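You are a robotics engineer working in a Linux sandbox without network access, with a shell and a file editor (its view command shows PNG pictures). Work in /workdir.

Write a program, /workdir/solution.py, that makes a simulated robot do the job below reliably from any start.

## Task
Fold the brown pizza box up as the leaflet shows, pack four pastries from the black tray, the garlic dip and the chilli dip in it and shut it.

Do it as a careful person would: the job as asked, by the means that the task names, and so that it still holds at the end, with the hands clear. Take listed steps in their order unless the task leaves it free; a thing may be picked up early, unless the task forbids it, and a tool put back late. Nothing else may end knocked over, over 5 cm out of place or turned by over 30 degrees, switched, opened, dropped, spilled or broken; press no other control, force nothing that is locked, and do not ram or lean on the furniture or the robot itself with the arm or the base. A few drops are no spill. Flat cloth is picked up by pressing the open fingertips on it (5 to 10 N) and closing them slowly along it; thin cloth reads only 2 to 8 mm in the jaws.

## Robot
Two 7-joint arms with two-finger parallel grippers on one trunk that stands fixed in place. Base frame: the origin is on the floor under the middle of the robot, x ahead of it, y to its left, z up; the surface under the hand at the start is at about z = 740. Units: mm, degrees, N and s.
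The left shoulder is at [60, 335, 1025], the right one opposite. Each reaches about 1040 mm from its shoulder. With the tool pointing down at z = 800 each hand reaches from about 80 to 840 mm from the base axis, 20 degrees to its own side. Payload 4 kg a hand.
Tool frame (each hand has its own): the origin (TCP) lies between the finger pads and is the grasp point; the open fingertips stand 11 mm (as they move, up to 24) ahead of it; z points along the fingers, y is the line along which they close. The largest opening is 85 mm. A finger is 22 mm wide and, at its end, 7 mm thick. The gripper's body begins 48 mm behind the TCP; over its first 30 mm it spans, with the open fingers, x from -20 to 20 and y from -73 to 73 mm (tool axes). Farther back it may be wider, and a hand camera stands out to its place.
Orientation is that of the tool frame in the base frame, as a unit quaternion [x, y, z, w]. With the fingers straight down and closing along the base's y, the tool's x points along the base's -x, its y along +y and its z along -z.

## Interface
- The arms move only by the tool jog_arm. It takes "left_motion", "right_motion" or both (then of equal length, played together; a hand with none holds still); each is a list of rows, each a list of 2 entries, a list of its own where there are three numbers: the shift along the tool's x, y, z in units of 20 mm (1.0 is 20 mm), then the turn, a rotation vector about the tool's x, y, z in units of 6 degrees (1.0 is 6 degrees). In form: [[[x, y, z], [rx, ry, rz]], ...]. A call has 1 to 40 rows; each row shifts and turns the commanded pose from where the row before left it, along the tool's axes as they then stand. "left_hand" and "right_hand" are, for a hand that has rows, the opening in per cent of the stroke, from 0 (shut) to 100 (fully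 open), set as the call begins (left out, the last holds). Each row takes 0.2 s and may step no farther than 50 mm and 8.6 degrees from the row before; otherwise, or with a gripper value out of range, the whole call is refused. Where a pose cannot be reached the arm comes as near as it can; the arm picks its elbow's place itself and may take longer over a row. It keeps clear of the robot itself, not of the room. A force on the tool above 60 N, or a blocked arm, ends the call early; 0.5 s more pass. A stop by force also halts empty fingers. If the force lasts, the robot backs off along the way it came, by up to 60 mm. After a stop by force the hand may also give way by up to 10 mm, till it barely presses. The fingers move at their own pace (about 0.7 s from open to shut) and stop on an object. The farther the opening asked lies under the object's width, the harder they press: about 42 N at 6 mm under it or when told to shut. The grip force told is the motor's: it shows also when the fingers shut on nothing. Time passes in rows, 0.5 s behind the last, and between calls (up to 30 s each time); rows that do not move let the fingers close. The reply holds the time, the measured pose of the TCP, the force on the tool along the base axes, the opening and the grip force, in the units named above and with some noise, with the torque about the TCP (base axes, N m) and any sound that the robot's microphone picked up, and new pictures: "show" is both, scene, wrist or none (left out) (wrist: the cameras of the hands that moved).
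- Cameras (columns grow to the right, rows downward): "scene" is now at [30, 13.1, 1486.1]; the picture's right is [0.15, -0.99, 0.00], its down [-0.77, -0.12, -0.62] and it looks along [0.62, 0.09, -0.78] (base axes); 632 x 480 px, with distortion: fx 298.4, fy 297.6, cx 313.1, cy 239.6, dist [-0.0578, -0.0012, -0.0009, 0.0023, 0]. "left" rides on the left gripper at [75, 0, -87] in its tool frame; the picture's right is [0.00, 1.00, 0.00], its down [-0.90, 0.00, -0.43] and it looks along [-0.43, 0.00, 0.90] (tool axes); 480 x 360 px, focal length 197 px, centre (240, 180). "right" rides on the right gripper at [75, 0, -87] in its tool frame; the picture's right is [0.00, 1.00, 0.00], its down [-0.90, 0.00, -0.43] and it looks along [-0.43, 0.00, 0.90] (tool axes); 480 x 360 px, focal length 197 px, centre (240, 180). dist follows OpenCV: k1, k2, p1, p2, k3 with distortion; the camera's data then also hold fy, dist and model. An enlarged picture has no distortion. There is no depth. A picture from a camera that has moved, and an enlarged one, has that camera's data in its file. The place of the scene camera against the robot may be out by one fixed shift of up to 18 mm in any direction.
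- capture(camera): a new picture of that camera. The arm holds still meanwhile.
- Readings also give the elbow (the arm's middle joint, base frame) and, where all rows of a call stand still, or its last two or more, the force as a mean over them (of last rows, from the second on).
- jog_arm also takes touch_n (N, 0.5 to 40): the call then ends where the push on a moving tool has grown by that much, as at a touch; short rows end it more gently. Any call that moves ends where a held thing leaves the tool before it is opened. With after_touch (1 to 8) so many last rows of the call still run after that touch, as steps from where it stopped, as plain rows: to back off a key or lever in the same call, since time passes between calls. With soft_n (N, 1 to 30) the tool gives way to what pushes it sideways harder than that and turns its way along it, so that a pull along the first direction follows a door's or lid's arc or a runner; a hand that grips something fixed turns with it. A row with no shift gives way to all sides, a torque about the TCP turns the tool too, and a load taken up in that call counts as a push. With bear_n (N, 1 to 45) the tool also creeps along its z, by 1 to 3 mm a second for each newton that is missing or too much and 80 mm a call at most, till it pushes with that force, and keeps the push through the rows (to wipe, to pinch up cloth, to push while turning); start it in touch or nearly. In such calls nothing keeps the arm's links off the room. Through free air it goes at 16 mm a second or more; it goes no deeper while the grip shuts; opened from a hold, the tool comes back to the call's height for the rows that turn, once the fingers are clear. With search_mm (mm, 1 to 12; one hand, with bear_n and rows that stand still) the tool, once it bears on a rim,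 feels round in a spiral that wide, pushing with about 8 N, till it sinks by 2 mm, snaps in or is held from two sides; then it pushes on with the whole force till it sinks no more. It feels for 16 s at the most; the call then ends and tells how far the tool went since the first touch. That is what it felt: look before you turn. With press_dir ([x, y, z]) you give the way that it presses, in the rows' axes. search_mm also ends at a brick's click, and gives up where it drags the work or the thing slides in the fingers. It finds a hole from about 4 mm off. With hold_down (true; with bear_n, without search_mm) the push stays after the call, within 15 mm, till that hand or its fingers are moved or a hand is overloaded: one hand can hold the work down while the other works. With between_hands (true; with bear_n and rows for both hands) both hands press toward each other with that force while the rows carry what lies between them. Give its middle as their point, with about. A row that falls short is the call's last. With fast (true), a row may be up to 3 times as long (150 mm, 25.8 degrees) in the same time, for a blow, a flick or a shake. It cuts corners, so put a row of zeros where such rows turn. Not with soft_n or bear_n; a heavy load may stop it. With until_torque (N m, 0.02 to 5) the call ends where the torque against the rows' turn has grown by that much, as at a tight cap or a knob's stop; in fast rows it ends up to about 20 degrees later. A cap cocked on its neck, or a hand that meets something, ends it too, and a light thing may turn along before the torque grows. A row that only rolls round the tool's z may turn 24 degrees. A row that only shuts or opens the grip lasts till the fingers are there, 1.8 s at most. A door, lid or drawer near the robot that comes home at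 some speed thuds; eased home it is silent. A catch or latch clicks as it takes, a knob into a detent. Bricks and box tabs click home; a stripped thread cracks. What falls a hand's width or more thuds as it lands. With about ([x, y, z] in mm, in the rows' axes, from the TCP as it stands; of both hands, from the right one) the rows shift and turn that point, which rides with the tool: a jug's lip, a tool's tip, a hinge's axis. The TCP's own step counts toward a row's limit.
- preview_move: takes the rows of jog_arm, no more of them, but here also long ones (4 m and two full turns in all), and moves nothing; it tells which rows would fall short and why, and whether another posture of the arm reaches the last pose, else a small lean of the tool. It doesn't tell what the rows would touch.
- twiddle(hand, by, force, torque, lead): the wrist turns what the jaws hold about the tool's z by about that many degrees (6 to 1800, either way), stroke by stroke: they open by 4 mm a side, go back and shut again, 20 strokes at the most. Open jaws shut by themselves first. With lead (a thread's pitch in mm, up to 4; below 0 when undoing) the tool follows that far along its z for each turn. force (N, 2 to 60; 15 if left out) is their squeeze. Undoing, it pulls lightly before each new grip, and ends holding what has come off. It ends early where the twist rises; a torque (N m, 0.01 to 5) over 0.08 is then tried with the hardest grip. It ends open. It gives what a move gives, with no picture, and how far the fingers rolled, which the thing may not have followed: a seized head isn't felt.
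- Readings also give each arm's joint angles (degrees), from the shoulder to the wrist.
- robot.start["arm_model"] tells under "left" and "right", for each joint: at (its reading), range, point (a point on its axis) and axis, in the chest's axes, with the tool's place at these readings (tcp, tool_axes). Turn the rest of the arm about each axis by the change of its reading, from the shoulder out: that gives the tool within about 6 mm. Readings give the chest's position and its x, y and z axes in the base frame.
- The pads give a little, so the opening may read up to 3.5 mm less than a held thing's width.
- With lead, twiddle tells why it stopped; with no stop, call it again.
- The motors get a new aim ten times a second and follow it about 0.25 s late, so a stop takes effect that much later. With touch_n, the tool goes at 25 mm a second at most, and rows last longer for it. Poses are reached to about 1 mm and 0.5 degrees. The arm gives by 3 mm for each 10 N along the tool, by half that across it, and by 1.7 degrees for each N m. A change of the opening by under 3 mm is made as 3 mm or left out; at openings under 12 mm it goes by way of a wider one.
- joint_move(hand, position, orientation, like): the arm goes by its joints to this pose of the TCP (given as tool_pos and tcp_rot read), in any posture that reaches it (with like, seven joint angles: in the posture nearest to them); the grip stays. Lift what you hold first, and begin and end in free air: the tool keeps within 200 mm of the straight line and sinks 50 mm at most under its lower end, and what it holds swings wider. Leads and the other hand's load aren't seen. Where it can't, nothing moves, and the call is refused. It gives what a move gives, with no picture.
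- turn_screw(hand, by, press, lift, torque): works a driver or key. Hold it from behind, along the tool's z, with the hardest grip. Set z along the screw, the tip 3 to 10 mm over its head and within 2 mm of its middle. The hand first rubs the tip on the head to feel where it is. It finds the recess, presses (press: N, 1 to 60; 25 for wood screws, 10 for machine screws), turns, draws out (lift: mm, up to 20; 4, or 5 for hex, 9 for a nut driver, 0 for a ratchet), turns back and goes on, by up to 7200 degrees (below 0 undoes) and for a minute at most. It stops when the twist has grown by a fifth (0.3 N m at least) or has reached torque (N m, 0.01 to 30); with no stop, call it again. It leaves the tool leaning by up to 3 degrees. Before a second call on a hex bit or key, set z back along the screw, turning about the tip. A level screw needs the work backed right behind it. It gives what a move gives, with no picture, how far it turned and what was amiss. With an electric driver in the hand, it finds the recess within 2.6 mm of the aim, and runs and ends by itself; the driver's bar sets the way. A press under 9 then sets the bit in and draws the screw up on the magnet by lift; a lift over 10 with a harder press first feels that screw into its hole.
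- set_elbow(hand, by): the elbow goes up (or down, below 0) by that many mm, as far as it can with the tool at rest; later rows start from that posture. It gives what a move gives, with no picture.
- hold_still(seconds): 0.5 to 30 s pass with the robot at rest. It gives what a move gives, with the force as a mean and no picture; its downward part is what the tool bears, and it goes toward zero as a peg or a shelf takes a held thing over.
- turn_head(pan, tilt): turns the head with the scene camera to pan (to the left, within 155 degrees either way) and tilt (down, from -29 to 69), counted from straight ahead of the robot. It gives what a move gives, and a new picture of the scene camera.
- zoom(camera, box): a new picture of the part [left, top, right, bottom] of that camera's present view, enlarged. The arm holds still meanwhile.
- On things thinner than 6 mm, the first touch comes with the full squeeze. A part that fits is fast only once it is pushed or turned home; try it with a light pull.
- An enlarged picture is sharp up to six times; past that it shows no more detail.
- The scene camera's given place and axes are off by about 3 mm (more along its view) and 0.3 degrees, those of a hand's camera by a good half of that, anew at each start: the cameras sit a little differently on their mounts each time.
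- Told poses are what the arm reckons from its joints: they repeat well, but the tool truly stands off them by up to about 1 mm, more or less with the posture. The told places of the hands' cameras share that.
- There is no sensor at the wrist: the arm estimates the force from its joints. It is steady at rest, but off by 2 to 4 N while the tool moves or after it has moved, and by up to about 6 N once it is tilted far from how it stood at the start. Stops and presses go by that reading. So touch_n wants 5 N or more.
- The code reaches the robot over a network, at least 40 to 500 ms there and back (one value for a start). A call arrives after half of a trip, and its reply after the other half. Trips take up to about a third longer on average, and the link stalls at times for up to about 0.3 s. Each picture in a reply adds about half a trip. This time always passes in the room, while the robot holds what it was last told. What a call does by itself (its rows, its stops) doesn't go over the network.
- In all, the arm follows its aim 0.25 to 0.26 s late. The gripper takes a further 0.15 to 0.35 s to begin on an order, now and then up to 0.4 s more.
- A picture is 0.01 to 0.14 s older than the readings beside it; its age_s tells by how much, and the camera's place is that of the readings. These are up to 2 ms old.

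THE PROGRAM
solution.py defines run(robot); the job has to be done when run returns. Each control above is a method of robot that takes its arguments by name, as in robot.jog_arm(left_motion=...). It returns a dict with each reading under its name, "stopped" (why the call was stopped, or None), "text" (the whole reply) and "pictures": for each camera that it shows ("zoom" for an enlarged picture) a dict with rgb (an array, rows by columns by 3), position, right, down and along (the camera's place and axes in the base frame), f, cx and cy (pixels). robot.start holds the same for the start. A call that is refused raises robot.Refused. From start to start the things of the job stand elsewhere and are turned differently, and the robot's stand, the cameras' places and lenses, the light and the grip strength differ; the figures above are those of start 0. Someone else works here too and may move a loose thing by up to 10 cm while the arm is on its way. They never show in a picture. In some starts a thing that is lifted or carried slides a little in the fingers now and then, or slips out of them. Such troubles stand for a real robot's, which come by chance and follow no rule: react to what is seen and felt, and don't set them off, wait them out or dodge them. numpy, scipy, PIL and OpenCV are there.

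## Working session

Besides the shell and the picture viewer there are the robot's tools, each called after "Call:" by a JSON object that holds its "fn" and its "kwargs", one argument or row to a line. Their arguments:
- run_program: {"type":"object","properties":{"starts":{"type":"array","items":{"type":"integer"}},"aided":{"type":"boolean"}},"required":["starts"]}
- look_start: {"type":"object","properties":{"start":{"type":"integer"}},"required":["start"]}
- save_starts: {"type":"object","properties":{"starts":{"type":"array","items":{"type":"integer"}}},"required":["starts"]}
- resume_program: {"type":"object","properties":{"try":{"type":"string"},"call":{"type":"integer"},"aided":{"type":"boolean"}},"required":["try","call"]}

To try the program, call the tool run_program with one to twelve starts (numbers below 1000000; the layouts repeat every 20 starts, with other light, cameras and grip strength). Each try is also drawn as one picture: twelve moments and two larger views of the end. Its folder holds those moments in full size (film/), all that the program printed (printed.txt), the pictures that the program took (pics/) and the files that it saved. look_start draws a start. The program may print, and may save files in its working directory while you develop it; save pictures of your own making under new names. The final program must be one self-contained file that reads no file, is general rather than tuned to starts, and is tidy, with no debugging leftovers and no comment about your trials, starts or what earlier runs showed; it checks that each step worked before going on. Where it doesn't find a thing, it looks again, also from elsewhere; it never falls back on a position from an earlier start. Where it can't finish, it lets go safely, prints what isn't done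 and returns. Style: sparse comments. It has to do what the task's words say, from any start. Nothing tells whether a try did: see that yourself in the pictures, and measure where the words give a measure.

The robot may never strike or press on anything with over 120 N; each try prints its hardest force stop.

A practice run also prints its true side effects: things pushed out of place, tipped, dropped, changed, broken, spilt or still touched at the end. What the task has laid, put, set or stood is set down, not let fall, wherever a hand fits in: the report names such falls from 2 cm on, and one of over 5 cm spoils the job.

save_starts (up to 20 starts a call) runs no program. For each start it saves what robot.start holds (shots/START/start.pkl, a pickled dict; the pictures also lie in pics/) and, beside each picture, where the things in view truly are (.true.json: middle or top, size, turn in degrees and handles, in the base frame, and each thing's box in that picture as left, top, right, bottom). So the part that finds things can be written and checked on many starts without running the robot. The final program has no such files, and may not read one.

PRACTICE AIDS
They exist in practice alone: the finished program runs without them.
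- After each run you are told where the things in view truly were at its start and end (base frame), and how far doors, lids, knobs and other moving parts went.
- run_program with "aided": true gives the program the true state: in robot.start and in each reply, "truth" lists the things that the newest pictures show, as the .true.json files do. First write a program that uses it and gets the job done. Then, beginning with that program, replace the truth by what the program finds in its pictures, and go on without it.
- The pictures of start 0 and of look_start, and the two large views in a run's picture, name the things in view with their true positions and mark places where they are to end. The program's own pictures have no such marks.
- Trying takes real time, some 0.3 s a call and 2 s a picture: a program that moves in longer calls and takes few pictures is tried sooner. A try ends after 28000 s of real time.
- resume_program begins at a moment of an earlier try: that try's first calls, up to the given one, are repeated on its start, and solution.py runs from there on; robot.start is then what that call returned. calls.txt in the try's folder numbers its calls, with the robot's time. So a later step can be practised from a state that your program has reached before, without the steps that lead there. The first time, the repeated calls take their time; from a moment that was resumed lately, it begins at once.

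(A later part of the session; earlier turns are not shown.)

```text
truly, at the end (base frame, mm): brown pizza box middle [490.0, -64.0, 741.0], turned -1.0 degrees; pastry middle [417.0, 380.0, 755.0], turned 108.0 degrees; brown pizza box inside top [490.0, -62.0, 743.0], turned -1.0 degrees; pastry middle [615.0, 429.0, 755.0], turned 99.0 degrees; pastry middle [549.0, 412.0, 755.0], turned 102.0 degrees; pastry middle [483.0, 396.0, 755.0], turned 105.0 degrees; garlic dip middle [447.0, -390.0, 756.0], turned 115.0 degrees; chilli dip middle [529.0, -352.0, 756.0], turned 115.0 degrees; brown pizza box wall top middle [488.0, -142.0, 793.0], turned to 83.5 degrees (shut 90.0, open 0.0); brown pizza box inner wall middle [488.0, -138.0, 768.0], turned to 95.6 degrees (shut 90.0, open 0.0); brown pizza box front wall middle [488.0, -145.0, 767.0], turned to 89.5 degrees (shut 90.0, open 0.0); brown pizza box right front ear middle [560.0, -144.0, 767.0], turned to 89.6 degrees (shut 90.0, open 0.0); brown pizza box left side middle [389.0, -61.0, 767.0], turned to 89.8 degrees (shut 90.0, open 0.0); brown pizza box right side middle [592.0, -66.0, 767.0], turned to 89.8 degrees (shut 90.0, open 0.0); black tray middle [516.0, 404.0, 745.0], turned 104.0 degrees; brown pizza box lid flap middle [498.0, 243.0, 743.0], turned to 0.3 degrees (shut 90.0, open 0.0)
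truly, parts that move: brown pizza box lid flap turns from 90 (shut) to 0 (open) degrees: 0 at the start, 0 to 0.3 on the way, 0.3 at the end; brown pizza box back wall turns from 90 (shut) to 0 (open) degrees: -0 at the start, -0.2 to 15.4 on the way, 1.6 at the end; brown pizza box front wall turns from 90 (shut) to 0 (open) degrees: -0 at the start, -1.9 to 91.8 on the way, 89.5 at the end; brown pizza box left side turns from 90 (shut) to 0 (open) degrees: 0 at the start, -5.2 to 156.9 on the way, 89.8 at the end; brown pizza box right side turns from 90 (shut) to 0 (open) degrees: 0 at the start, 0 to 156.1 on the way, 89.8 at the end; brown pizza box lid turns from 90 (shut) to 0 (open) degrees: 0 at the start, -0.8 to 0.2 on the way, -0.8 at the end; brown pizza box wall top turns from 90 (shut) to 0 (open) degrees: -0 at the start, -0.3 to 97.4 on the way, 83.5 at the end; brown pizza box left back ear turns from 90 (shut) to 0 (open) degrees: 0 at the start, -64.2 to 144.6 on the way, 82.7 at the end
TROUBLE #141 a pose was out of reach ['lock_front:1217', 'release:702', 'grip:698']
TROUBLE #150 a pose was out of reach ['lock_front:1217', 'release:702', 'grip:698']
TROUBLE #159 a pose was out of reach ['lock_front:1217', 'release:702', 'grip:698']
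TROUBLE #168 a pose was out of reach ['lock_front:1217', 'release:702', 'grip:698']
FAILED lock the tabs a pose was out of reach

start 239: the program ran to its end; ended at 660 s after 275 calls; force stops 0; side effects: pz box front is still touched; pz box inner is still touched; pz box roll is still touched; picture: runs/080_start239/film.png
truly, at the start (base frame, mm): brown pizza box middle [547.0, 7.0, 741.0], turned 164.0 degrees; pastry middle [432.0, 323.0, 755.0], turned -110.0 degrees; brown pizza box inside top [546.0, 5.0, 743.0], turned 164.0 degrees; pastry middle [497.0, 305.0, 755.0], turned -107.0 degrees; pastry middle [628.0, 269.0, 755.0], turned -101.0 degrees; pastry middle [563.0, 287.0, 755.0], turned -104.0 degrees; garlic dip middle [486.0, -518.0, 756.0], turned -164.0 degrees; chilli dip middle [461.0, -432.0, 756.0], turned -164.0 degrees; brown pizza box right front ear middle [455.0, 146.0, 741.0], turned to -0.0 degrees (shut 90.0, open 0.0); brown pizza box inner wall middle [593.0, 165.0, 741.0], turned to -0.0 degrees (shut 90.0, open 0.0); black tray middle [530.0, 296.0, 745.0], turned -105.0 degrees; brown pizza box wall top middle [585.0, 137.0, 741.0], turned to -0.0 degrees (shut 90.0, open 0.0); brown pizza box front wall middle [577.0, 110.0, 741.0], turned to -0.0 degrees (shut 90.0, open 0.0); brown pizza box lid middle [488.0, -194.0, 741.0], turned to 0.0 degrees (shut 90.0, open 0.0); brown pizza box back wall middle [517.0, -96.0, 741.0], turned to -0.0 degrees (shut 90.0, open 0.0); brown pizza box left lid wing middle [599.0, -230.0, 741.0], turned to 0.0 degrees (shut 90.0, open 0.0)
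truly, at the end (base frame, mm): brown pizza box middle [662.0, -108.0, 835.0], turned 165.0 degrees; pastry middle [432.0, 323.0, 755.0], turned -110.0 degrees; brown pizza box inside top [662.0, -110.0, 836.0], turned 165.0 degrees; pastry middle [497.0, 305.0, 755.0], turned -107.0 degrees; pastry middle [628.0, 269.0, 755.0], turned -101.0 degrees; pastry middle [563.0, 287.0, 755.0], turned -104.0 degrees; garlic dip middle [478.0, -550.0, 756.0], turned -170.0 degrees; chilli dip middle [465.0, -460.0, 756.0], turned -173.0 degrees; brown pizza box inner wall middle [677.0, -49.0, 888.0], turned to 104.7 degrees (shut 90.0, open 0.0); brown pizza box front wall middle [683.0, -28.0, 870.0], turned to 79.5 degrees (shut 90.0, open 0.0); brown pizza box wall top middle [683.0, -27.0, 899.0], turned to 21.6 degrees (shut 90.0, open 0.0); brown pizza box right front ear middle [611.0, -17.0, 869.0], turned to 88.9 degrees (shut 90.0, open 0.0); brown pizza box left front ear middle [751.0, -53.0, 871.0], turned to 88.9 degrees (shut 90.0, open 0.0); brown pizza box right side middle [563.0, -85.0, 859.0], turned to 89.5 degrees (shut 90.0, open 0.0); brown pizza box left side middle [760.0, -136.0, 862.0], turned to 89.5 degrees (shut 90.0, open 0.0); brown pizza box lid flap middle [586.0, -403.0, 802.0], turned to 0.1 degrees (shut 90.0, open 0.0)
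truly, parts that move: brown pizza box right front ear turns from 90 (shut) to 0 (open) degrees: -0 at the start, -60.5 to 123 on the way, 88.9 at the end; brown pizza box inner wall turns from 90 (shut) to 0 (open) degrees: -0 at the start, -0 to 127.4 on the way, 104.7 at the end; brown pizza box wall top turns from 90 (shut) to 0 (open) degrees: -0 at the start, -0.4 to 58.1 on the way, 21.6 at the end; brown pizza box front wall turns from 90 (shut) to 0 (open) degrees: -0 at the start, -1.9 to 91 on the way, 79.5 at the end; brown pizza box lid turns from 90 (shut) to 0 (open) degrees: 0 at the start, -1.3 to 0 on the way, -1.2 at the end; brown pizza box back wall turns from 90 (shut) to 0 (open) degrees: -0 at the start, -0 to 15.5 on the way, 1.6 at the end; brown pizza box left lid wing turns from 90 (shut) to 0 (open) degrees: 0 at the start, 0 to 0.1 on the way, 0.1 at the end; brown pizza box lid flap turns from 90 (shut) to 0 (open) degrees: 0 at the start, 0 to 0.3 on the way, 0.1 at the end
TROUBLE #143 the inner wall does not close ['front_wall:1206']
TROUBLE #186 the inner wall does not close ['front_wall:1206']
TROUBLE #209 the front wall has not taken its creases ['front_wall:1187', 'raise_front:1179']
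TROUBLE #265 the box keeps moving ['lock_front:1214', 'pinch:928', 'hover:913']
TROUBLE #269 a pose was out of reach ['lock_front:1214', 'pinch:928', 'hover:910']
TROUBLE #271 a pose was out of reach ['lock_front:1213', 'go:685']
TROUBLE #274 a pose was out of reach ['lock_front:1214', 'pinch:928', 'hover:910']
FAILED lock the tabs a pose was out of reach

start 223: the program ran to its end; ended at 861 s after 380 calls; force stops 0; side effects: none; picture: runs/080_start223/film.png
truly, at the start (base frame, mm): brown pizza box middle [456.0, 93.0, 741.0], turned 152.0 degrees; pastry middle [604.0, 424.0, 755.0], turned 80.0 degrees; brown pizza box inside top [455.0, 91.0, 743.0], turned 152.0 degrees; pastry middle [536.0, 430.0, 755.0], turned 83.0 degrees; pastry middle [469.0, 437.0, 755.0], turned 86.0 degrees; pastry middle [401.0, 443.0, 755.0], turned 89.0 degrees; garlic dip middle [578.0, -416.0, 756.0], turned 177.0 degrees; chilli dip middle [582.0, -326.0, 756.0], turned 177.0 degrees; black tray middle [503.0, 433.0, 745.0], turned 85.0 degrees; brown pizza box back wall middle [405.0, -2.0, 741.0], turned to -0.0 degrees (shut 90.0, open 0.0); brown pizza box lid middle [357.0, -92.0, 741.0], turned to -0.0 degrees (shut 90.0, open 0.0); brown pizza box right back ear middle [293.0, 58.0, 741.0], turned to 0.0 degrees (shut 90.0, open 0.0); brown pizza box right lid wing middle [253.0, -40.0, 741.0], turned to 0.0 degrees (shut 90.0, open 0.0); brown pizza box left back ear middle [518.0, -61.0, 741.0], turned to 0.0 degrees (shut 90.0, open 0.0); brown pizza box left lid wing middle [459.0, -149.0, 741.0], turned to 0.0 degrees (shut 90.0, open 0.0); brown pizza box inner wall middle [533.0, 238.0, 741.0], turned to -0.0 degrees (shut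 90.0, open 0.0)
truly, at the end (base frame, mm): brown pizza box middle [496.0, 83.0, 741.0], turned -176.0 degrees; pastry middle [446.0, 48.0, 754.0], turned 3.0 degrees; brown pizza box inside top [496.0, 82.0, 743.0], turned -176.0 degrees; pastry middle [444.0, 109.0, 754.0], turned 93.0 degrees; pastry middle [492.0, 112.0, 754.0], turned 92.0 degrees; pastry middle [546.0, 114.0, 754.0], turned 93.0 degrees; white tray middle [580.0, -371.0, 745.0], turned 177.0 degrees; brown pizza box wall top middle [491.0, 162.0, 793.0], turned to 83.1 degrees (shut 90.0, open 0.0); brown pizza box front wall middle [491.0, 165.0, 767.0], turned to 89.5 degrees (shut 90.0, open 0.0); brown pizza box inner wall middle [491.0, 158.0, 768.0], turned to 96.1 degrees (shut 90.0, open 0.0); brown pizza box lid flap middle [491.0, 154.0, 765.0], turned to 86.5 degrees (shut 90.0, open 0.0); black tray middle [503.0, 433.0, 745.0], turned 85.0 degrees; brown pizza box lid middle [496.0, 77.0, 789.0], turned to 93.5 degrees (shut 90.0, open 0.0); brown pizza box left lid wing middle [590.0, 86.0, 770.0], turned to 97.1 degrees (shut 90.0, open 0.0); brown pizza box left side middle [597.0, 90.0, 767.0], turned to 89.6 degrees (shut 90.0, open 0.0); brown pizza box right lid wing middle [401.0, 74.0, 769.0], turned to 94.7 degrees (shut 90.0, open 0.0)
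truly, parts that move: brown pizza box back wall turns from 90 (shut) to 0 (open) degrees: -0 at the start, -0 to 90.5 on the way, 89 at the end; brown pizza box lid turns from 90 (shut) to 0 (open) degrees: -0 at the start, -0.8 to 93.5 on the way, 93.5 at the end; brown pizza box right back ear turns from 90 (shut) to 0 (open) degrees: 0 at the start, -63.3 to 145 on the way, 89.5 at the end; brown pizza box right lid wing turns from 90 (shut) to 0 (open) degrees: 0 at the start, -0.4 to 160.4 on the way, 94.7 at the end; brown pizza box left back ear turns from 90 (shut) to 0 (open) degrees: 0 at the start, -64.3 to 149.1 on the way, 89.5 at the end; brown pizza box left lid wing turns from 90 (shut) to 0 (open) degrees: 0 at the start, 0 to 164.4 on the way, 97.1 at the end; brown pizza box inner wall turns from 90 (shut) to 0 (open) degrees: -0 at the start, -0 to 109.7 on the way, 96.1 at the end; brown pizza box lid flap turns from 90 (shut) to 0 (open) degrees: 0 at the start, 0 to 116.1 on the way, 86.5 at the end
DONE 860.6

start 229: the program ran to its end; ended at 1089 s after 403 calls; force stops 0; side effects: none; picture: runs/080_start229/film.png
truly, at the start (base frame, mm): brown pizza box middle [380.0, 114.0, 741.0], turned -178.0 degrees; pastry middle [503.0, 427.0, 755.0], turned -88.0 degrees; brown pizza box inside top [380.0, 112.0, 743.0], turned -178.0 degrees; pastry middle [299.0, 433.0, 755.0], turned -97.0 degrees; pastry middle [367.0, 431.0, 755.0], turned -94.0 degrees; pastry middle [435.0, 429.0, 755.0], turned -91.0 degrees; garlic dip middle [491.0, -279.0, 756.0], turned -47.0 degrees; chilli dip middle [426.0, -341.0, 756.0], turned -47.0 degrees; brown pizza box left back ear middle [511.0, 11.0, 741.0], turned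 to 0.0 degrees (shut 90.0, open 0.0); brown pizza box left lid wing middle [504.0, -95.0, 741.0], turned to 0.0 degrees (shut 90.0, open 0.0); brown pizza box back wall middle [384.0, 6.0, 741.0], turned to -0.0 degrees (shut 90.0, open 0.0); brown pizza box lid middle [388.0, -96.0, 741.0], turned to 0.0 degrees (shut 90.0, open 0.0); brown pizza box left side middle [507.0, 118.0, 741.0], turned to 0.0 degrees (shut 90.0, open 0.0); brown pizza box lid flap middle [391.0, -193.0, 741.0], turned to 0.0 degrees (shut 90.0, open 0.0); black tray middle [401.0, 430.0, 745.0], turned -92.0 degrees; box leaflet middle [712.0, 66.0, 873.0], turned -95.0 degrees
truly, at the end (base frame, mm): brown pizza box middle [485.0, 186.0, 741.0], turned -179.0 degrees; pastry middle [433.0, 152.0, 754.0], turned 0.0 degrees; brown pizza box inside top [485.0, 185.0, 743.0], turned -179.0 degrees; pastry middle [433.0, 213.0, 754.0], turned -90.0 degrees; pastry middle [485.0, 214.0, 754.0], turned -91.0 degrees; pastry middle [534.0, 216.0, 754.0], turned -90.0 degrees; brown pizza box wall top middle [484.0, 265.0, 793.0], turned to 83.0 degrees (shut 90.0, open 0.0); black tray middle [401.0, 430.0, 745.0], turned -92.0 degrees; brown pizza box front wall middle [484.0, 268.0, 767.0], turned to 89.5 degrees (shut 90.0, open 0.0); white tray middle [458.0, -314.0, 745.0], turned -48.0 degrees; brown pizza box inner wall middle [484.0, 261.0, 768.0], turned to 96.1 degrees (shut 90.0, open 0.0); brown pizza box lid flap middle [484.0, 258.0, 765.0], turned to 88.1 degrees (shut 90.0, open 0.0); brown pizza box lid middle [485.0, 182.0, 789.0], turned to 92.2 degrees (shut 90.0, open 0.0); brown pizza box left lid wing middle [579.0, 185.0, 770.0], turned to 96.9 degrees (shut 90.0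, open 0.0); brown pizza box right lid wing middle [390.0, 183.0, 770.0], turned to 96.0 degrees (shut 90.0, open 0.0); brown pizza box left side middle [587.0, 187.0, 767.0], turned to 89.5 degrees (shut 90.0, open 0.0)
truly, parts that move: brown pizza box left back ear turns from 90 (shut) to 0 (open) degrees: 0 at the start, -66.6 to 145.2 on the way, 89.8 at the end; brown pizza box left lid wing turns from 90 (shut) to 0 (open) degrees: 0 at the start, -1.1 to 163.2 on the way, 96.9 at the end; brown pizza box back wall turns from 90 (shut) to 0 (open) degrees: -0 at the start, -0.8 to 90.6 on the way, 90.3 at the end; brown pizza box lid turns from 90 (shut) to 0 (open) degrees: 0 at the start, -0.8 to 92.2 on the way, 92.2 at the end; brown pizza box left side turns from 90 (shut) to 0 (open) degrees: 0 at the start, 0 to 157.2 on the way, 89.5 at the end; brown pizza box lid flap turns from 90 (shut) to 0 (open) degrees: 0 at the start, 0 to 119.8 on the way, 88.1 at the end; brown pizza box right lid wing turns from 90 (shut) to 0 (open) degrees: 0 at the start, 0 to 161.5 on the way, 96 at the end; brown pizza box inner wall turns from 90 (shut) to 0 (open) degrees: -0 at the start, -0 to 110.1 on the way, 96.1 at the end
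TROUBLE #121 the front wall has not taken its creases ['front_wall:1187', 'raise_front:1179']
DONE 1087.6
```

```bash
cd /workdir && wc -l src/* && grep -n "^def \|^class \|    def " src/d_job.py | head -120
```

```text
  194 src/a_geom.py
  357 src/b_vision.py
  170 src/c_robot.py
  972 src/d_job.py
 1693 total
15:class Leaf:
18:    def __init__(self, box, crease, out, size, height=0):
21:    def along(self, angle):
24:    def inward(self, angle):
27:    def finger(self, angle, azimuth, lean, depth=14):
31:        def half(direction):
41:def fingers(thing, azimuth, opening):
47:def turnable(hand, azimuths):
53:def breadth(kind, thing, endways=False):
60:def rolling(kind, thing, azimuth, lean, height):
66:class Job:
67:    def __init__(self, robot):
74:    def hands(self):
78:    def angle(self, name):
81:    def scene(self, point, half):
87:    def park(self):
91:    def aside(self):
100:    def survey(self):
133:    def edge_hands(box):
137:    def locate(self, unsure=()):
151:    def measure(self, names, ranges):
154:    def measure_panel(self, name):
163:    def measure_lid(self):
178:    def demand(self, name, wanted, needed):
186:    def hover(self, hand, make, width=None, unsure=()):
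194:    def hold(self, hand, box, spot, azimuth, lean, force=28, width=85):
202:    def unhold(self, hand, tool, height=100):
206:    def pinch(self, hand, make, opening, least, most, unsure=(), closed=0):
215:    def push_over(self, hand, leaf, azimuth, lean, start, end, forces, seconds, back):
225:    def bend(self, hand, name, leaf, azimuth, lean, end, forces, seconds, back):
232:    def free_place(self, start, outline, xs, yaw=0):
234:        def worth(frame):
240:    def work_place(self, outline):
243:    def slide_to_edge(self):
248:        def finger(hand, frame, height=0):
252:        def hover(frame, *heights):
255:        def press(frames, force):
276:    def far_side(self):
284:        def side():
287:        def rocker(lean):
318:    def lift_near_side(self):
322:        def jaws(box, tilt=0, lean=0, height=0):
344:    def near_side(self):
349:        def side():
363:    def fold_ear(self, hand, name, sx, sy, end):
364:        def finger(angle, lean=0):
376:    def ears(self):
398:    def measure_front(self):
404:    def lift_front(self, under):
408:        def wall(box):
420:    def raise_front(self):
424:        def pushing(angle, depth=14):
429:        def nail(y, z, lean):
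460:    def front_wall(self):
464:        def jaws(y, z, lean=0):
489:    def lock_front(self):
508:    def take_front(self):
512:        def jaws(box, lean, tip=0):
527:    def tip(self, jaws, angle):
537:    def back_wall(self):
564:    def start_crease(self, name, azimuth, reach):
569:        def jaws(skew, angle=0):
588:    def stand_up(self):
597:    def lay_on_lid(self):
610:    def lid_panel(self, name):
623:        def leaf():
643:    def in_box(self, spot):
646:    def outside(self, kind, view, middle, halves, step, fallen):
653:    def hand_for(self, spot):
661:    def look_from_above(self, kind, spot):
667:    def look_from_afar(self, kind, side, fallen):
673:    def looks(self, kind):
683:    def wrist_view(self, hand):
686:    def headroom(self, points):
692:    def travel(self, hand, tool, **options):
699:    def room_for(self, tool, opening, load=11):
710:    def best_grip(self, hand, kind, thing, azimuth, others):
728:    def grip_lightly(self, hand, kind, tool, opening, width):
736:    def holds(self, hand):
743:    def lift(self, hand, kind, *way):
749:    def set_down(self, hand, tool, opening):
756:    def way_to_roll(self, hand, kind, thing, others):
767:    def roll(self, hand, kind, thing, azimuth):
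779:    def free_spot(self, hand, kind, thing, others):
781:        def worth(spot):
797:    def ground(self, spot):
802:    def placing(self, thing, tool, spot, azimuth):
807:    def take(self, hand, kind, thing, azimuth):
843:    def carry_to_wall(self, hand, place):
855:    def filled(self, hand, slot):
865:    def pack(self, slot):
877:            def in_slot():
898:    def shut(self):
902:        def jaws(y, z, lean):
905:        def pushing(angle):
909:        def embracing(angle):
913:        def nail(y, z, lean=18):
943:    def steps(self):
952:    def attempt(self, step, tries=4):
964:def run(robot):
```

```bash
cd /workdir && cat src/c_robot.py
```

```text
LEANS = sorted(range(-24, 25, 2), key=abs)


def wrist_reach(hand, tool):
    return norm(tool[:3] - 309.5 * orient(*tool[3:])[:, 2] - V(60, 335 * SIDE[hand], 1025))


def easiest(hand, options, poses):
    """The first option for which all poses(option) are within the arm's reach, else the one that comes nearest."""
    return min(options, key=lambda option: max(max(268 - reach, reach - 705, 0)
                                               for reach in (wrist_reach(hand, tool) for tool in poses(option))))


def within_reach(hand, tool, rise=0):
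    """The pose, leaning about the fingertips towards the shoulder or away from it if the arm needs that."""
    towards, tip = unit(V(60, 335 * SIDE[hand]) - tool[:2]), drawn_back(tool, -20)[:3]

    def leaning(lean):
        return pose(tip + 30 * sin(abs(lean)) * Z, tool[3], tool[4:] + lean * towards, 20 * Z)
    return leaning(easiest(hand, LEANS, lambda lean: [leaning(lean), shift(leaning(lean), rise * Z)]))


class Chain:
    """An arm's kinematics."""

    def __init__(self, model, chest):
        self.axes, self.points = unit(V(*model['axis'])), V(*model['point']) + chest
        self.at, self.range = V(*model['at']), V(*model['range'])
        self.tcp, self.tool = V(*model['tcp']) + chest, V(*model['tool_axes']).T

    def forward(self, joints):
        R, t, points, axes = np.eye(3), np.zeros(3), [], []
        for axis, point, angle in zip(self.axes, self.points, joints - self.at):
            points.append(R @ point + t)
            axes.append(R @ axis)
            turn = rot(axis, angle)
            R, t = R @ turn, t + R @ (point - turn @ point)
        tcp = R @ self.tcp + t
        return tcp, R @ self.tool, np.vstack([np.cross(axes, tcp - points).T, np.transpose(axes)])

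    def solve(self, tool, joints):
        weights = V(1, 1, 1, 300, 300, 300)
        for _ in range(80):
            tcp, R, J = self.forward(joints)
            J = J * weights[:, None]
            error = np.r_[tool[:3] - tcp, Rotation.from_matrix(orient(*tool[3:]) @ R.T).as_rotvec()] * weights
            change = np.degrees(J.T @ np.linalg.solve(J @ J.T + 25 * np.eye(6), error))
            joints = np.clip(joints + change * 15 / max(15, abs(change).max()), *self.range.T)
            if abs(change).max() < .1:
                break
        return joints


class Arms:
    """Moves the hands through poses in the base frame."""

    def __init__(self, robot):
        self.robot, self.read, self.clicks = robot, dict(robot.start), 0
        self.chains = {hand: Chain(robot.start['arm_model'][hand], V(*self.read['chest position'])) for hand in HANDS}
        self.aim = {hand: V(0, 0, 0, -35 * SIDE[hand], 0, 0) for hand in HANDS}
        self.taken_at = {}
        for hand in HANDS:
            self.sync(hand)

    def call(self, control, **arguments):
        reply = getattr(self.robot, control)(**arguments)
        self.read.update(reply)
        self.clicks += sum(line.count('click') for line in reply['text'].split('\n') if 'heard' in line)
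        return reply

    def measured(self, hand):
        R = Rotation.from_quat(self.read[hand + '_tcp_rot']).as_matrix()
        return posed(self.read[hand + '_tool_pos'], R, self.aim[hand][3])

    def sync(self, hand):
        self.aim[hand] = self.measured(hand)

    def width(self, hand):
        return self.read[hand + '_grip_width']

    def force(self, hand):
        return norm(V(*self.read[hand + '_force']))

    def lag(self, hand):
        return norm(self.measured(hand)[:3] - self.aim[hand][:3])

    def squeeze(self, hand):
        return self.read[hand + '_finger_force']

    def pressing(self, hand, tool, force):
        """The aim that makes the springy arm push with this force when the tool is held at this pose."""
        chain = self.chains[hand]
        _, R, J = chain.forward(chain.solve(tool, V(*self.read[hand + '_joint angles'])))
        give = J[:3] @ np.diag(V(.82, 1.13, 1.25, .6, 2.1, 2.6, 0) * 1e-6) @ J[:3].T + R @ np.diag([.1, .1, .29]) @ R.T
        return shift(tool, give @ force)

    def swing(self, hand, tool):
        """Goes to the pose by the joints, with the elbow up."""
        side = SIDE[hand]
        bearing = heading(tool[:2] - V(60, 335 * side))
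        like = self.chains[hand].solve(tool, V(-bearing * side, 30, 0, 85, 0, 65, (bearing - tool[3]) * side))
        self.call('joint_move', hand=hand, position=tool[:3].tolist(), like=like.tolist(),
                  orientation=Rotation.from_matrix(orient(*tool[3:])).as_quat().tolist())
        self.aim[hand] = tool

    def row(self, hand, tool):
        R, step = orient(*self.aim[hand][3:]), tool[:3] - self.aim[hand][:3]
        self.aim[hand] = tool
        return [(R.T @ step / 20).tolist(), (Rotation.from_matrix(R.T @ orient(*tool[3:])).as_rotvec(True) / 6).tolist()]

    def go(self, ways, step=46, turn=8.2, widths=None, **options):
        """Takes each hand through its poses, by at most so many mm and degrees a row."""
        hands, count = list(ways), max(map(len, ways.values()))
        marks = np.stack([[self.aim[hand], *way] + [way[-1]] * (count - len(way)) for hand, way in ways.items()], 1)
        path = []
        for a, b in zip(marks, marks[1:]):
            change = b - a
            rows = max(norm(change[:, :3]).max() / step, (abs(change[:, 3]) + norm(change[:, 4:])).max() / turn)
            path += list(np.linspace(a, b, int(rows - 1e-6) + 2)[1:])
        options.update({hand + '_hand': width / .85 for hand, width in (widths or {}).items() if width is not None})
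        while path:
            part, path = path[:40], path[40:]
            motions = {hand + '_motion': [self.row(hand, tools[i]) for tools in part] for i, hand in enumerate(hands)}
            reply = self.call('jog_arm', **motions, **options)
            short = 'out of reach' in reply['text'] or any(self.lag(hand) > 8 + 1.1 * self.force(hand) for hand in hands)
            for hand in HANDS:
                free = self.aim[hand][2] > TABLE + 90 and self.force(hand) < 4.5 and hand not in self.taken_at
                if reply['stopped'] or hand in hands and (short or free and self.lag(hand) > 2.3):
                    self.sync(hand)
            if not reply['stopped'] and not short:
                continue
            if 'left the tool' not in (reply['stopped'] or '') or any(hand in self.taken_at for hand in hands):
                raise Trouble(reply['stopped'] or 'a pose was out of reach')
            path = part + path
            now = V(*[self.aim[hand] for hand in hands])
            path = path[norm((path - now).reshape(len(path), -1)).argmin():]
            return self.go({hand: [tools[i] for tools in path] for i, hand in enumerate(hands)}, step, turn, **options)

    def move(self, hand, *way, width=None, **options):
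        self.go({hand: way}, widths={hand: width}, **options)

    def rise(self, hand, height, **options):
        self.move(hand, shift(self.aim[hand], height * Z), **options)

    def grip(self, hand, width, rows=3, **options):
        self.move(hand, *[self.aim[hand]] * rows, width=width, **options)

    def release(self, hand, width):
        self.taken_at.pop(hand, None)
        self.grip(hand, width)

    def wait(self, seconds):
        self.call('hold_still', seconds=seconds)

    def let_go(self):
        """Sets down what is held and draws both hands up and out."""
        for hand in sorted(HANDS, key=lambda hand: (hand in self.taken_at, self.read[hand + '_force'][2] > 15,
                                                     -norm(self.aim[hand][4:]))):
            if hand in self.taken_at:
                level = self.taken_at.pop(hand)[2]
                with contextlib.suppress(Trouble, self.robot.Refused):
                    self.rise(hand, min(0, level - self.aim[hand][2]), touch_n=7)
                with contextlib.suppress(Trouble, self.robot.Refused):
                    self.grip(hand, max(32, self.width(hand) + 8))
            with contextlib.suppress(Trouble, self.robot.Refused):
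                if self.aim[hand][2] < TABLE + 150:
                    self.move(hand, drawn_back(self.aim[hand], 45), step=10)
                    self.move(hand, within_reach(hand, shift(self.aim[hand], max(0, TABLE + 160 - self.aim[hand][2]) * Z)))
            self.sync(hand)
```

```bash
cd /workdir && sed -n 1,40p src/d_job.py; sed -n 66,232p src/d_job.py
```

```text
ALL = list(PANELS)
OUTLINE = np.vstack([EDGES[name][0] for name in ALL])
# What must be clear of other things while the walls are folded, and while the lid is: card and fingers.
WALLS_ROOM = np.vstack([OUTLINE, dotted(V(-55, 202, 0), V(-25, 202, 0)), dotted(V(165, -130, 0), V(165, 130, 0))])
LID_ROOM = np.vstack([OUTLINE[OUTLINE[:, 1] < -135], dotted(V(-20, -365, 0), V(20, -365, 0)),
                      dotted(V(-105, 110, 0), V(105, 110, 0)), dotted(V(170, -270, 0), V(170, 90, 0))])
KINDS = ('pastry', 'garlic dip', 'chilli dip')
# Kind, x, y and the hand's azimuth in the box.
SLOTS = (('pastry', -54, -32, 0), ('pastry', -50, 28, 90), ('pastry', 0, 28, 90), ('pastry', 50, 28, 90),
         ('garlic dip', 50, -44, 90), ('chilli dip', 2, -44, 0))


class Leaf:
    """A panel that a closed hand pushes round its crease from outside."""

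    def __init__(self, box, crease, out, size, height=0):
        self.box, self.crease, self.out, self.size = box, V(*crease, CARD / 2 + height), V(*out, 0), size

    def along(self, angle):
        return self.out * cos(angle) + Z * sin(angle)

    def inward(self, angle):
        return self.box.vec(*self.along(angle + 90))

    def finger(self, angle, azimuth, lean, depth=14):
        """The pose at which the fingers touch the panel at this angle, reaching `depth` past its edge."""
        R = orient(azimuth, *lean)

        def half(direction):
            return 11 * abs(R[:, 0] @ direction) + 7 * abs(R[:, 1] @ direction)
        face = max(angle, heading(-V(R[:, 2] @ self.out, R[2, 2])))
        normal = self.along(face + 90)
        edge = self.crease + self.size * self.along(angle) - CARD / 2 * self.along(angle + 90) - half(normal) * normal
        if angle < 90:
            depth = min(depth, (edge[2] - half(Z) - 3) / sin(face))
        return self.box.pose(edge - depth * self.along(face), azimuth, lean)


class Job:
    def __init__(self, robot):
        self.arms = Arms(robot)
        self.head = self.fix = self.view = self.box = self.edge = self.room = self.lost = self.gripped = None
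        self.angles, self.overfold, self.packed, self.misses = {}, {}, [], 0
        self.retry = self.last_try = False

    @property
    def hands(self):
        """The hand by the front wall and the hand by the lid."""
        return HANDS[::self.box.front]

    def angle(self, name):
        return self.angles.get(name, 0)

    def scene(self, point, half):
        size = V(1, .75) * min(310, self.head.f * half / ((point - self.head.eye) @ self.head.axes[2]))
        middle = np.clip(self.head.project(point), size, V(*self.head.rgb.shape[1::-1]) - size)
        window = np.r_[middle - size, middle + size].astype(int).tolist()
        return View(self.arms.call('zoom', camera='scene', box=window)['pictures']['zoom'], self.fix)

    def park(self):
        for hand in sorted(HANDS, key=lambda hand: -SIDE[hand] * self.arms.aim[hand][1]):
            self.arms.swing(hand, V(330, 520 * SIDE[hand], 1080, 0, 0, 0))

    def aside(self):
        """Takes both hands out of the camera's way."""
        ways, height = {}, TABLE + max(130, corners(self.angles, ALL)[:, 2].max() + 55)
        for hand, y in zip(self.hands, (210, -400 if self.angle('front') else -250)):
            aim = self.arms.aim[hand]
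            ways[hand] = [within_reach(hand, shift(aim, max(0, height - aim[2]) * Z)),
                          np.r_[self.box.point(0, y)[:2], height, aim[3], 0, 10 * SIDE[hand]]]
        self.arms.go(ways)

    def survey(self):
        """Finds the blank, the table's edge and the things round it, and sets the scene camera by the hands' cameras."""
        arms, self.fix = self.arms, None
        self.park()
        self.head = View(arms.call('turn_head', pan=0, tilt=55)['pictures']['scene'])
        for half, reach, turn in ((430, 180, 45), (600, 320, 90)):
            view = self.scene(V(480, -20, TABLE), half)
            seen, score, _ = max((fit(view, Frame(480, 0, 0, front), {}, ALL, reach, turn) for front in (1, -1)),
                                 key=lambda found: found[1])
            if score > .45:
                break
        middle = seen.point(0, -70)
        seen, _, lift = fit(self.scene(middle, 320), seen, {}, ALL, 12, 3, depth=True)
        table, close = self.scene(V(520, 0, TABLE), 760), []
        for turned in (self.edge_hands(seen)):
            arms.go({hand: [V(min(middle[0], 560), middle[1] + 130 * SIDE[hand], 1050,
                              -180 * SIDE[hand] * (hand == turned), 0, 0)] for hand in HANDS}, widths=dict.fromkeys(HANDS, 85))
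            for hand in HANDS:
                left = 15 if (hand == 'left') == (hand == turned) else 145
                view = View(arms.call('zoom', camera=hand, box=[left, 0, left + 320, 240])['pictures']['zoom'])
                found = fit(view, seen, {}, ALL, 30, 1.5)[0]
                close.append(np.r_[found.centre[:2], found.yaw])
        close = np.array(close)
        if norm(close[:, :2] - close[:, :2].mean(0)).max() > 8:
            raise Trouble('the cameras disagree on where the blank lies')
        self.box = Frame(*close.mean(0), seen.front)
        turn = rot(Z, self.box.yaw - seen.yaw)
        self.fix = turn, self.box.centre - turn @ (seen.centre + lift * Z)
        table.correct(self.fix)
        self.edge = table_edge(table)
        self.room = Room(table, self.edge)

    @staticmethod
    def edge_hands(box):
        """The hand that tips the blank over the table's edge, and the hand that folds the far side."""
        return HANDS[::1 if box.centre[1] < 40 else -1]

    def locate(self, unsure=()):
        """Finds the box again, by the panels whose angles are known; tells how far it has moved."""
        names = [name for name in ALL if not any(name in family(other) for other in unsure)]
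        for reach, turn in ((110, 15), (200, 45)):
            self.view = self.scene(self.box.point(0, -70), reach + 200)
            near = fit(self.view, self.box, self.angles, names, 16, 3)
            far = fit(self.view, self.box, self.angles, names, reach, turn)
            box, score, _ = far if far[1] > 1.2 * near[1] else near
            moved = norm(box.centre - self.box.centre) + 2 * abs(box.yaw - self.box.yaw)
            if score > (.18 if moved < 25 else .32):
                self.box = box
                return moved
        raise Trouble('the box was not found')

    def measure(self, names, ranges):
        self.angles = gauge(self.view, self.box, self.angles, ranges, names)

    def measure_panel(self, name):
        """An upright panel shows by its fluted edge, a low one by its outline."""
        angles = gauge(self.view, self.box, self.angles, {name: np.arange(50, 116.)}, [name], crest)
        if crest(self.view, self.box, angles, [name]) < .28:
            return self.measure(family(name), {name: np.arange(0, 53, 2.)})
        for ear in family(name)[1:]:
            angles = gauge(self.view, self.box, angles, {ear: np.arange(-60, 120, 2.)}, [ear], crest)
        self.angles = angles

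    def measure_lid(self):
        """Finds out whether the box stands on its floor or lies on its lid, and how far the back wall is up."""
        start, known, found = self.box, self.angles, []
        for tipped, unsure in ((0, ['back']), (1, ['front', 'far side', 'near side'])):
            self.box, self.angles = start, {**known, 'floor': tipped * known['back']}
            with contextlib.suppress(Trouble):
                self.locate(unsure)
                trials = [{**known, 'floor': tipped * back, 'back': back} for back in np.arange(0, 66, .75)]
                angles = max(trials, key=lambda trial: match(self.view, self.box, trial, ALL)
                             - .003 * abs(trial['back'] - known['back']))
                found.append((match(self.view, self.box, angles, ALL), self.box, angles))
        if not found:
            raise Trouble('the box was not found')
        _, self.box, self.angles = max(found, key=lambda entry: entry[0])

    def demand(self, name, wanted, needed):
        """Checks a crease; one that sprang back too far is folded further the next time."""
        angle = self.angle(name)
        if angle < (needed if self.last_try else wanted):
            if angle > needed - 20:
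                self.overfold[name] = min(14, self.overfold.get(name, 0) + (wanted + 3 - angle) / .6)
            raise Trouble(f'the {name} stands at {angle:.0f} degrees')

    def hover(self, hand, make, width=None, unsure=()):
        """Keeps the hand at the pose make(box) until the box is seen to lie still."""
        for _ in range(3):
            self.arms.move(hand, make(self.box), width=width)
            if self.locate(unsure) < 8:
                return
        raise Trouble('the box keeps moving')

    def hold(self, hand, box, spot, azimuth, lean, force=28, width=85):
        """Presses the card on the table with open fingers."""
        tool = box.pose((*spot, CARD), azimuth, lean, (0, 0, tips(width)))
        self.arms.move(hand, shift(tool, 90 * Z), width=width)
        self.arms.move(hand, shift(tool, 8 * Z))
        self.arms.move(hand, self.arms.pressing(hand, tool, -force * Z), step=5)
        return tool

    def unhold(self, hand, tool, height=100):
        self.arms.move(hand, tool, shift(tool, 3 * Z), *[shift(tool, z * Z) for z in (6, 20, height)],
                       width=min(85, self.arms.width(hand) + 4))

    def pinch(self, hand, make, opening, least, most, unsure=(), closed=0):
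        self.hover(hand, lambda box: drawn_back(make(box), 70), opening, unsure)
        tool = make(self.box)
        self.arms.move(hand, tool, step=25)
        self.arms.grip(hand, closed, 4)
        self.arms.taken_at[hand] = tool
        if not least < self.arms.width(hand) < most:
            raise Trouble('the wall is not between the fingers')

    def push_over(self, hand, leaf, azimuth, lean, start, end, forces, seconds, back):
        """Folds a panel well past where it is to stay, lets the crease set and eases off."""
        arms = self.arms
        arms.move(hand, *[arms.pressing(hand, leaf.finger(angle, azimuth, lean),
                                        np.interp(angle, (start, 130, max(end, 131)), forces) * leaf.inward(angle))
                          for angle in np.linspace(start, end, 16)], step=10)
        arms.wait(seconds)
        way = [leaf.finger(angle, azimuth, lean) for angle in np.linspace(end - 10, back, 7)]
        arms.move(hand, *way, shift(way[-1], 20 * Z), shift(way[-1], 80 * Z), step=30)

    def bend(self, hand, name, leaf, azimuth, lean, end, forces, seconds, back):
        """Comes down outside a panel that already stands up a little, and folds it."""
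        start = max(20, self.angle(name) - 15)
        outside = shift(leaf.finger(start, azimuth, lean), 12 * leaf.box.vec(*leaf.out))
        self.arms.move(hand, shift(outside, 75 * Z), outside, width=0)
        self.push_over(hand, leaf, azimuth, lean, start, end + self.overfold.get(name, 0), forces, seconds, back)

    def free_place(self, start, outline, xs, yaw=0):
```

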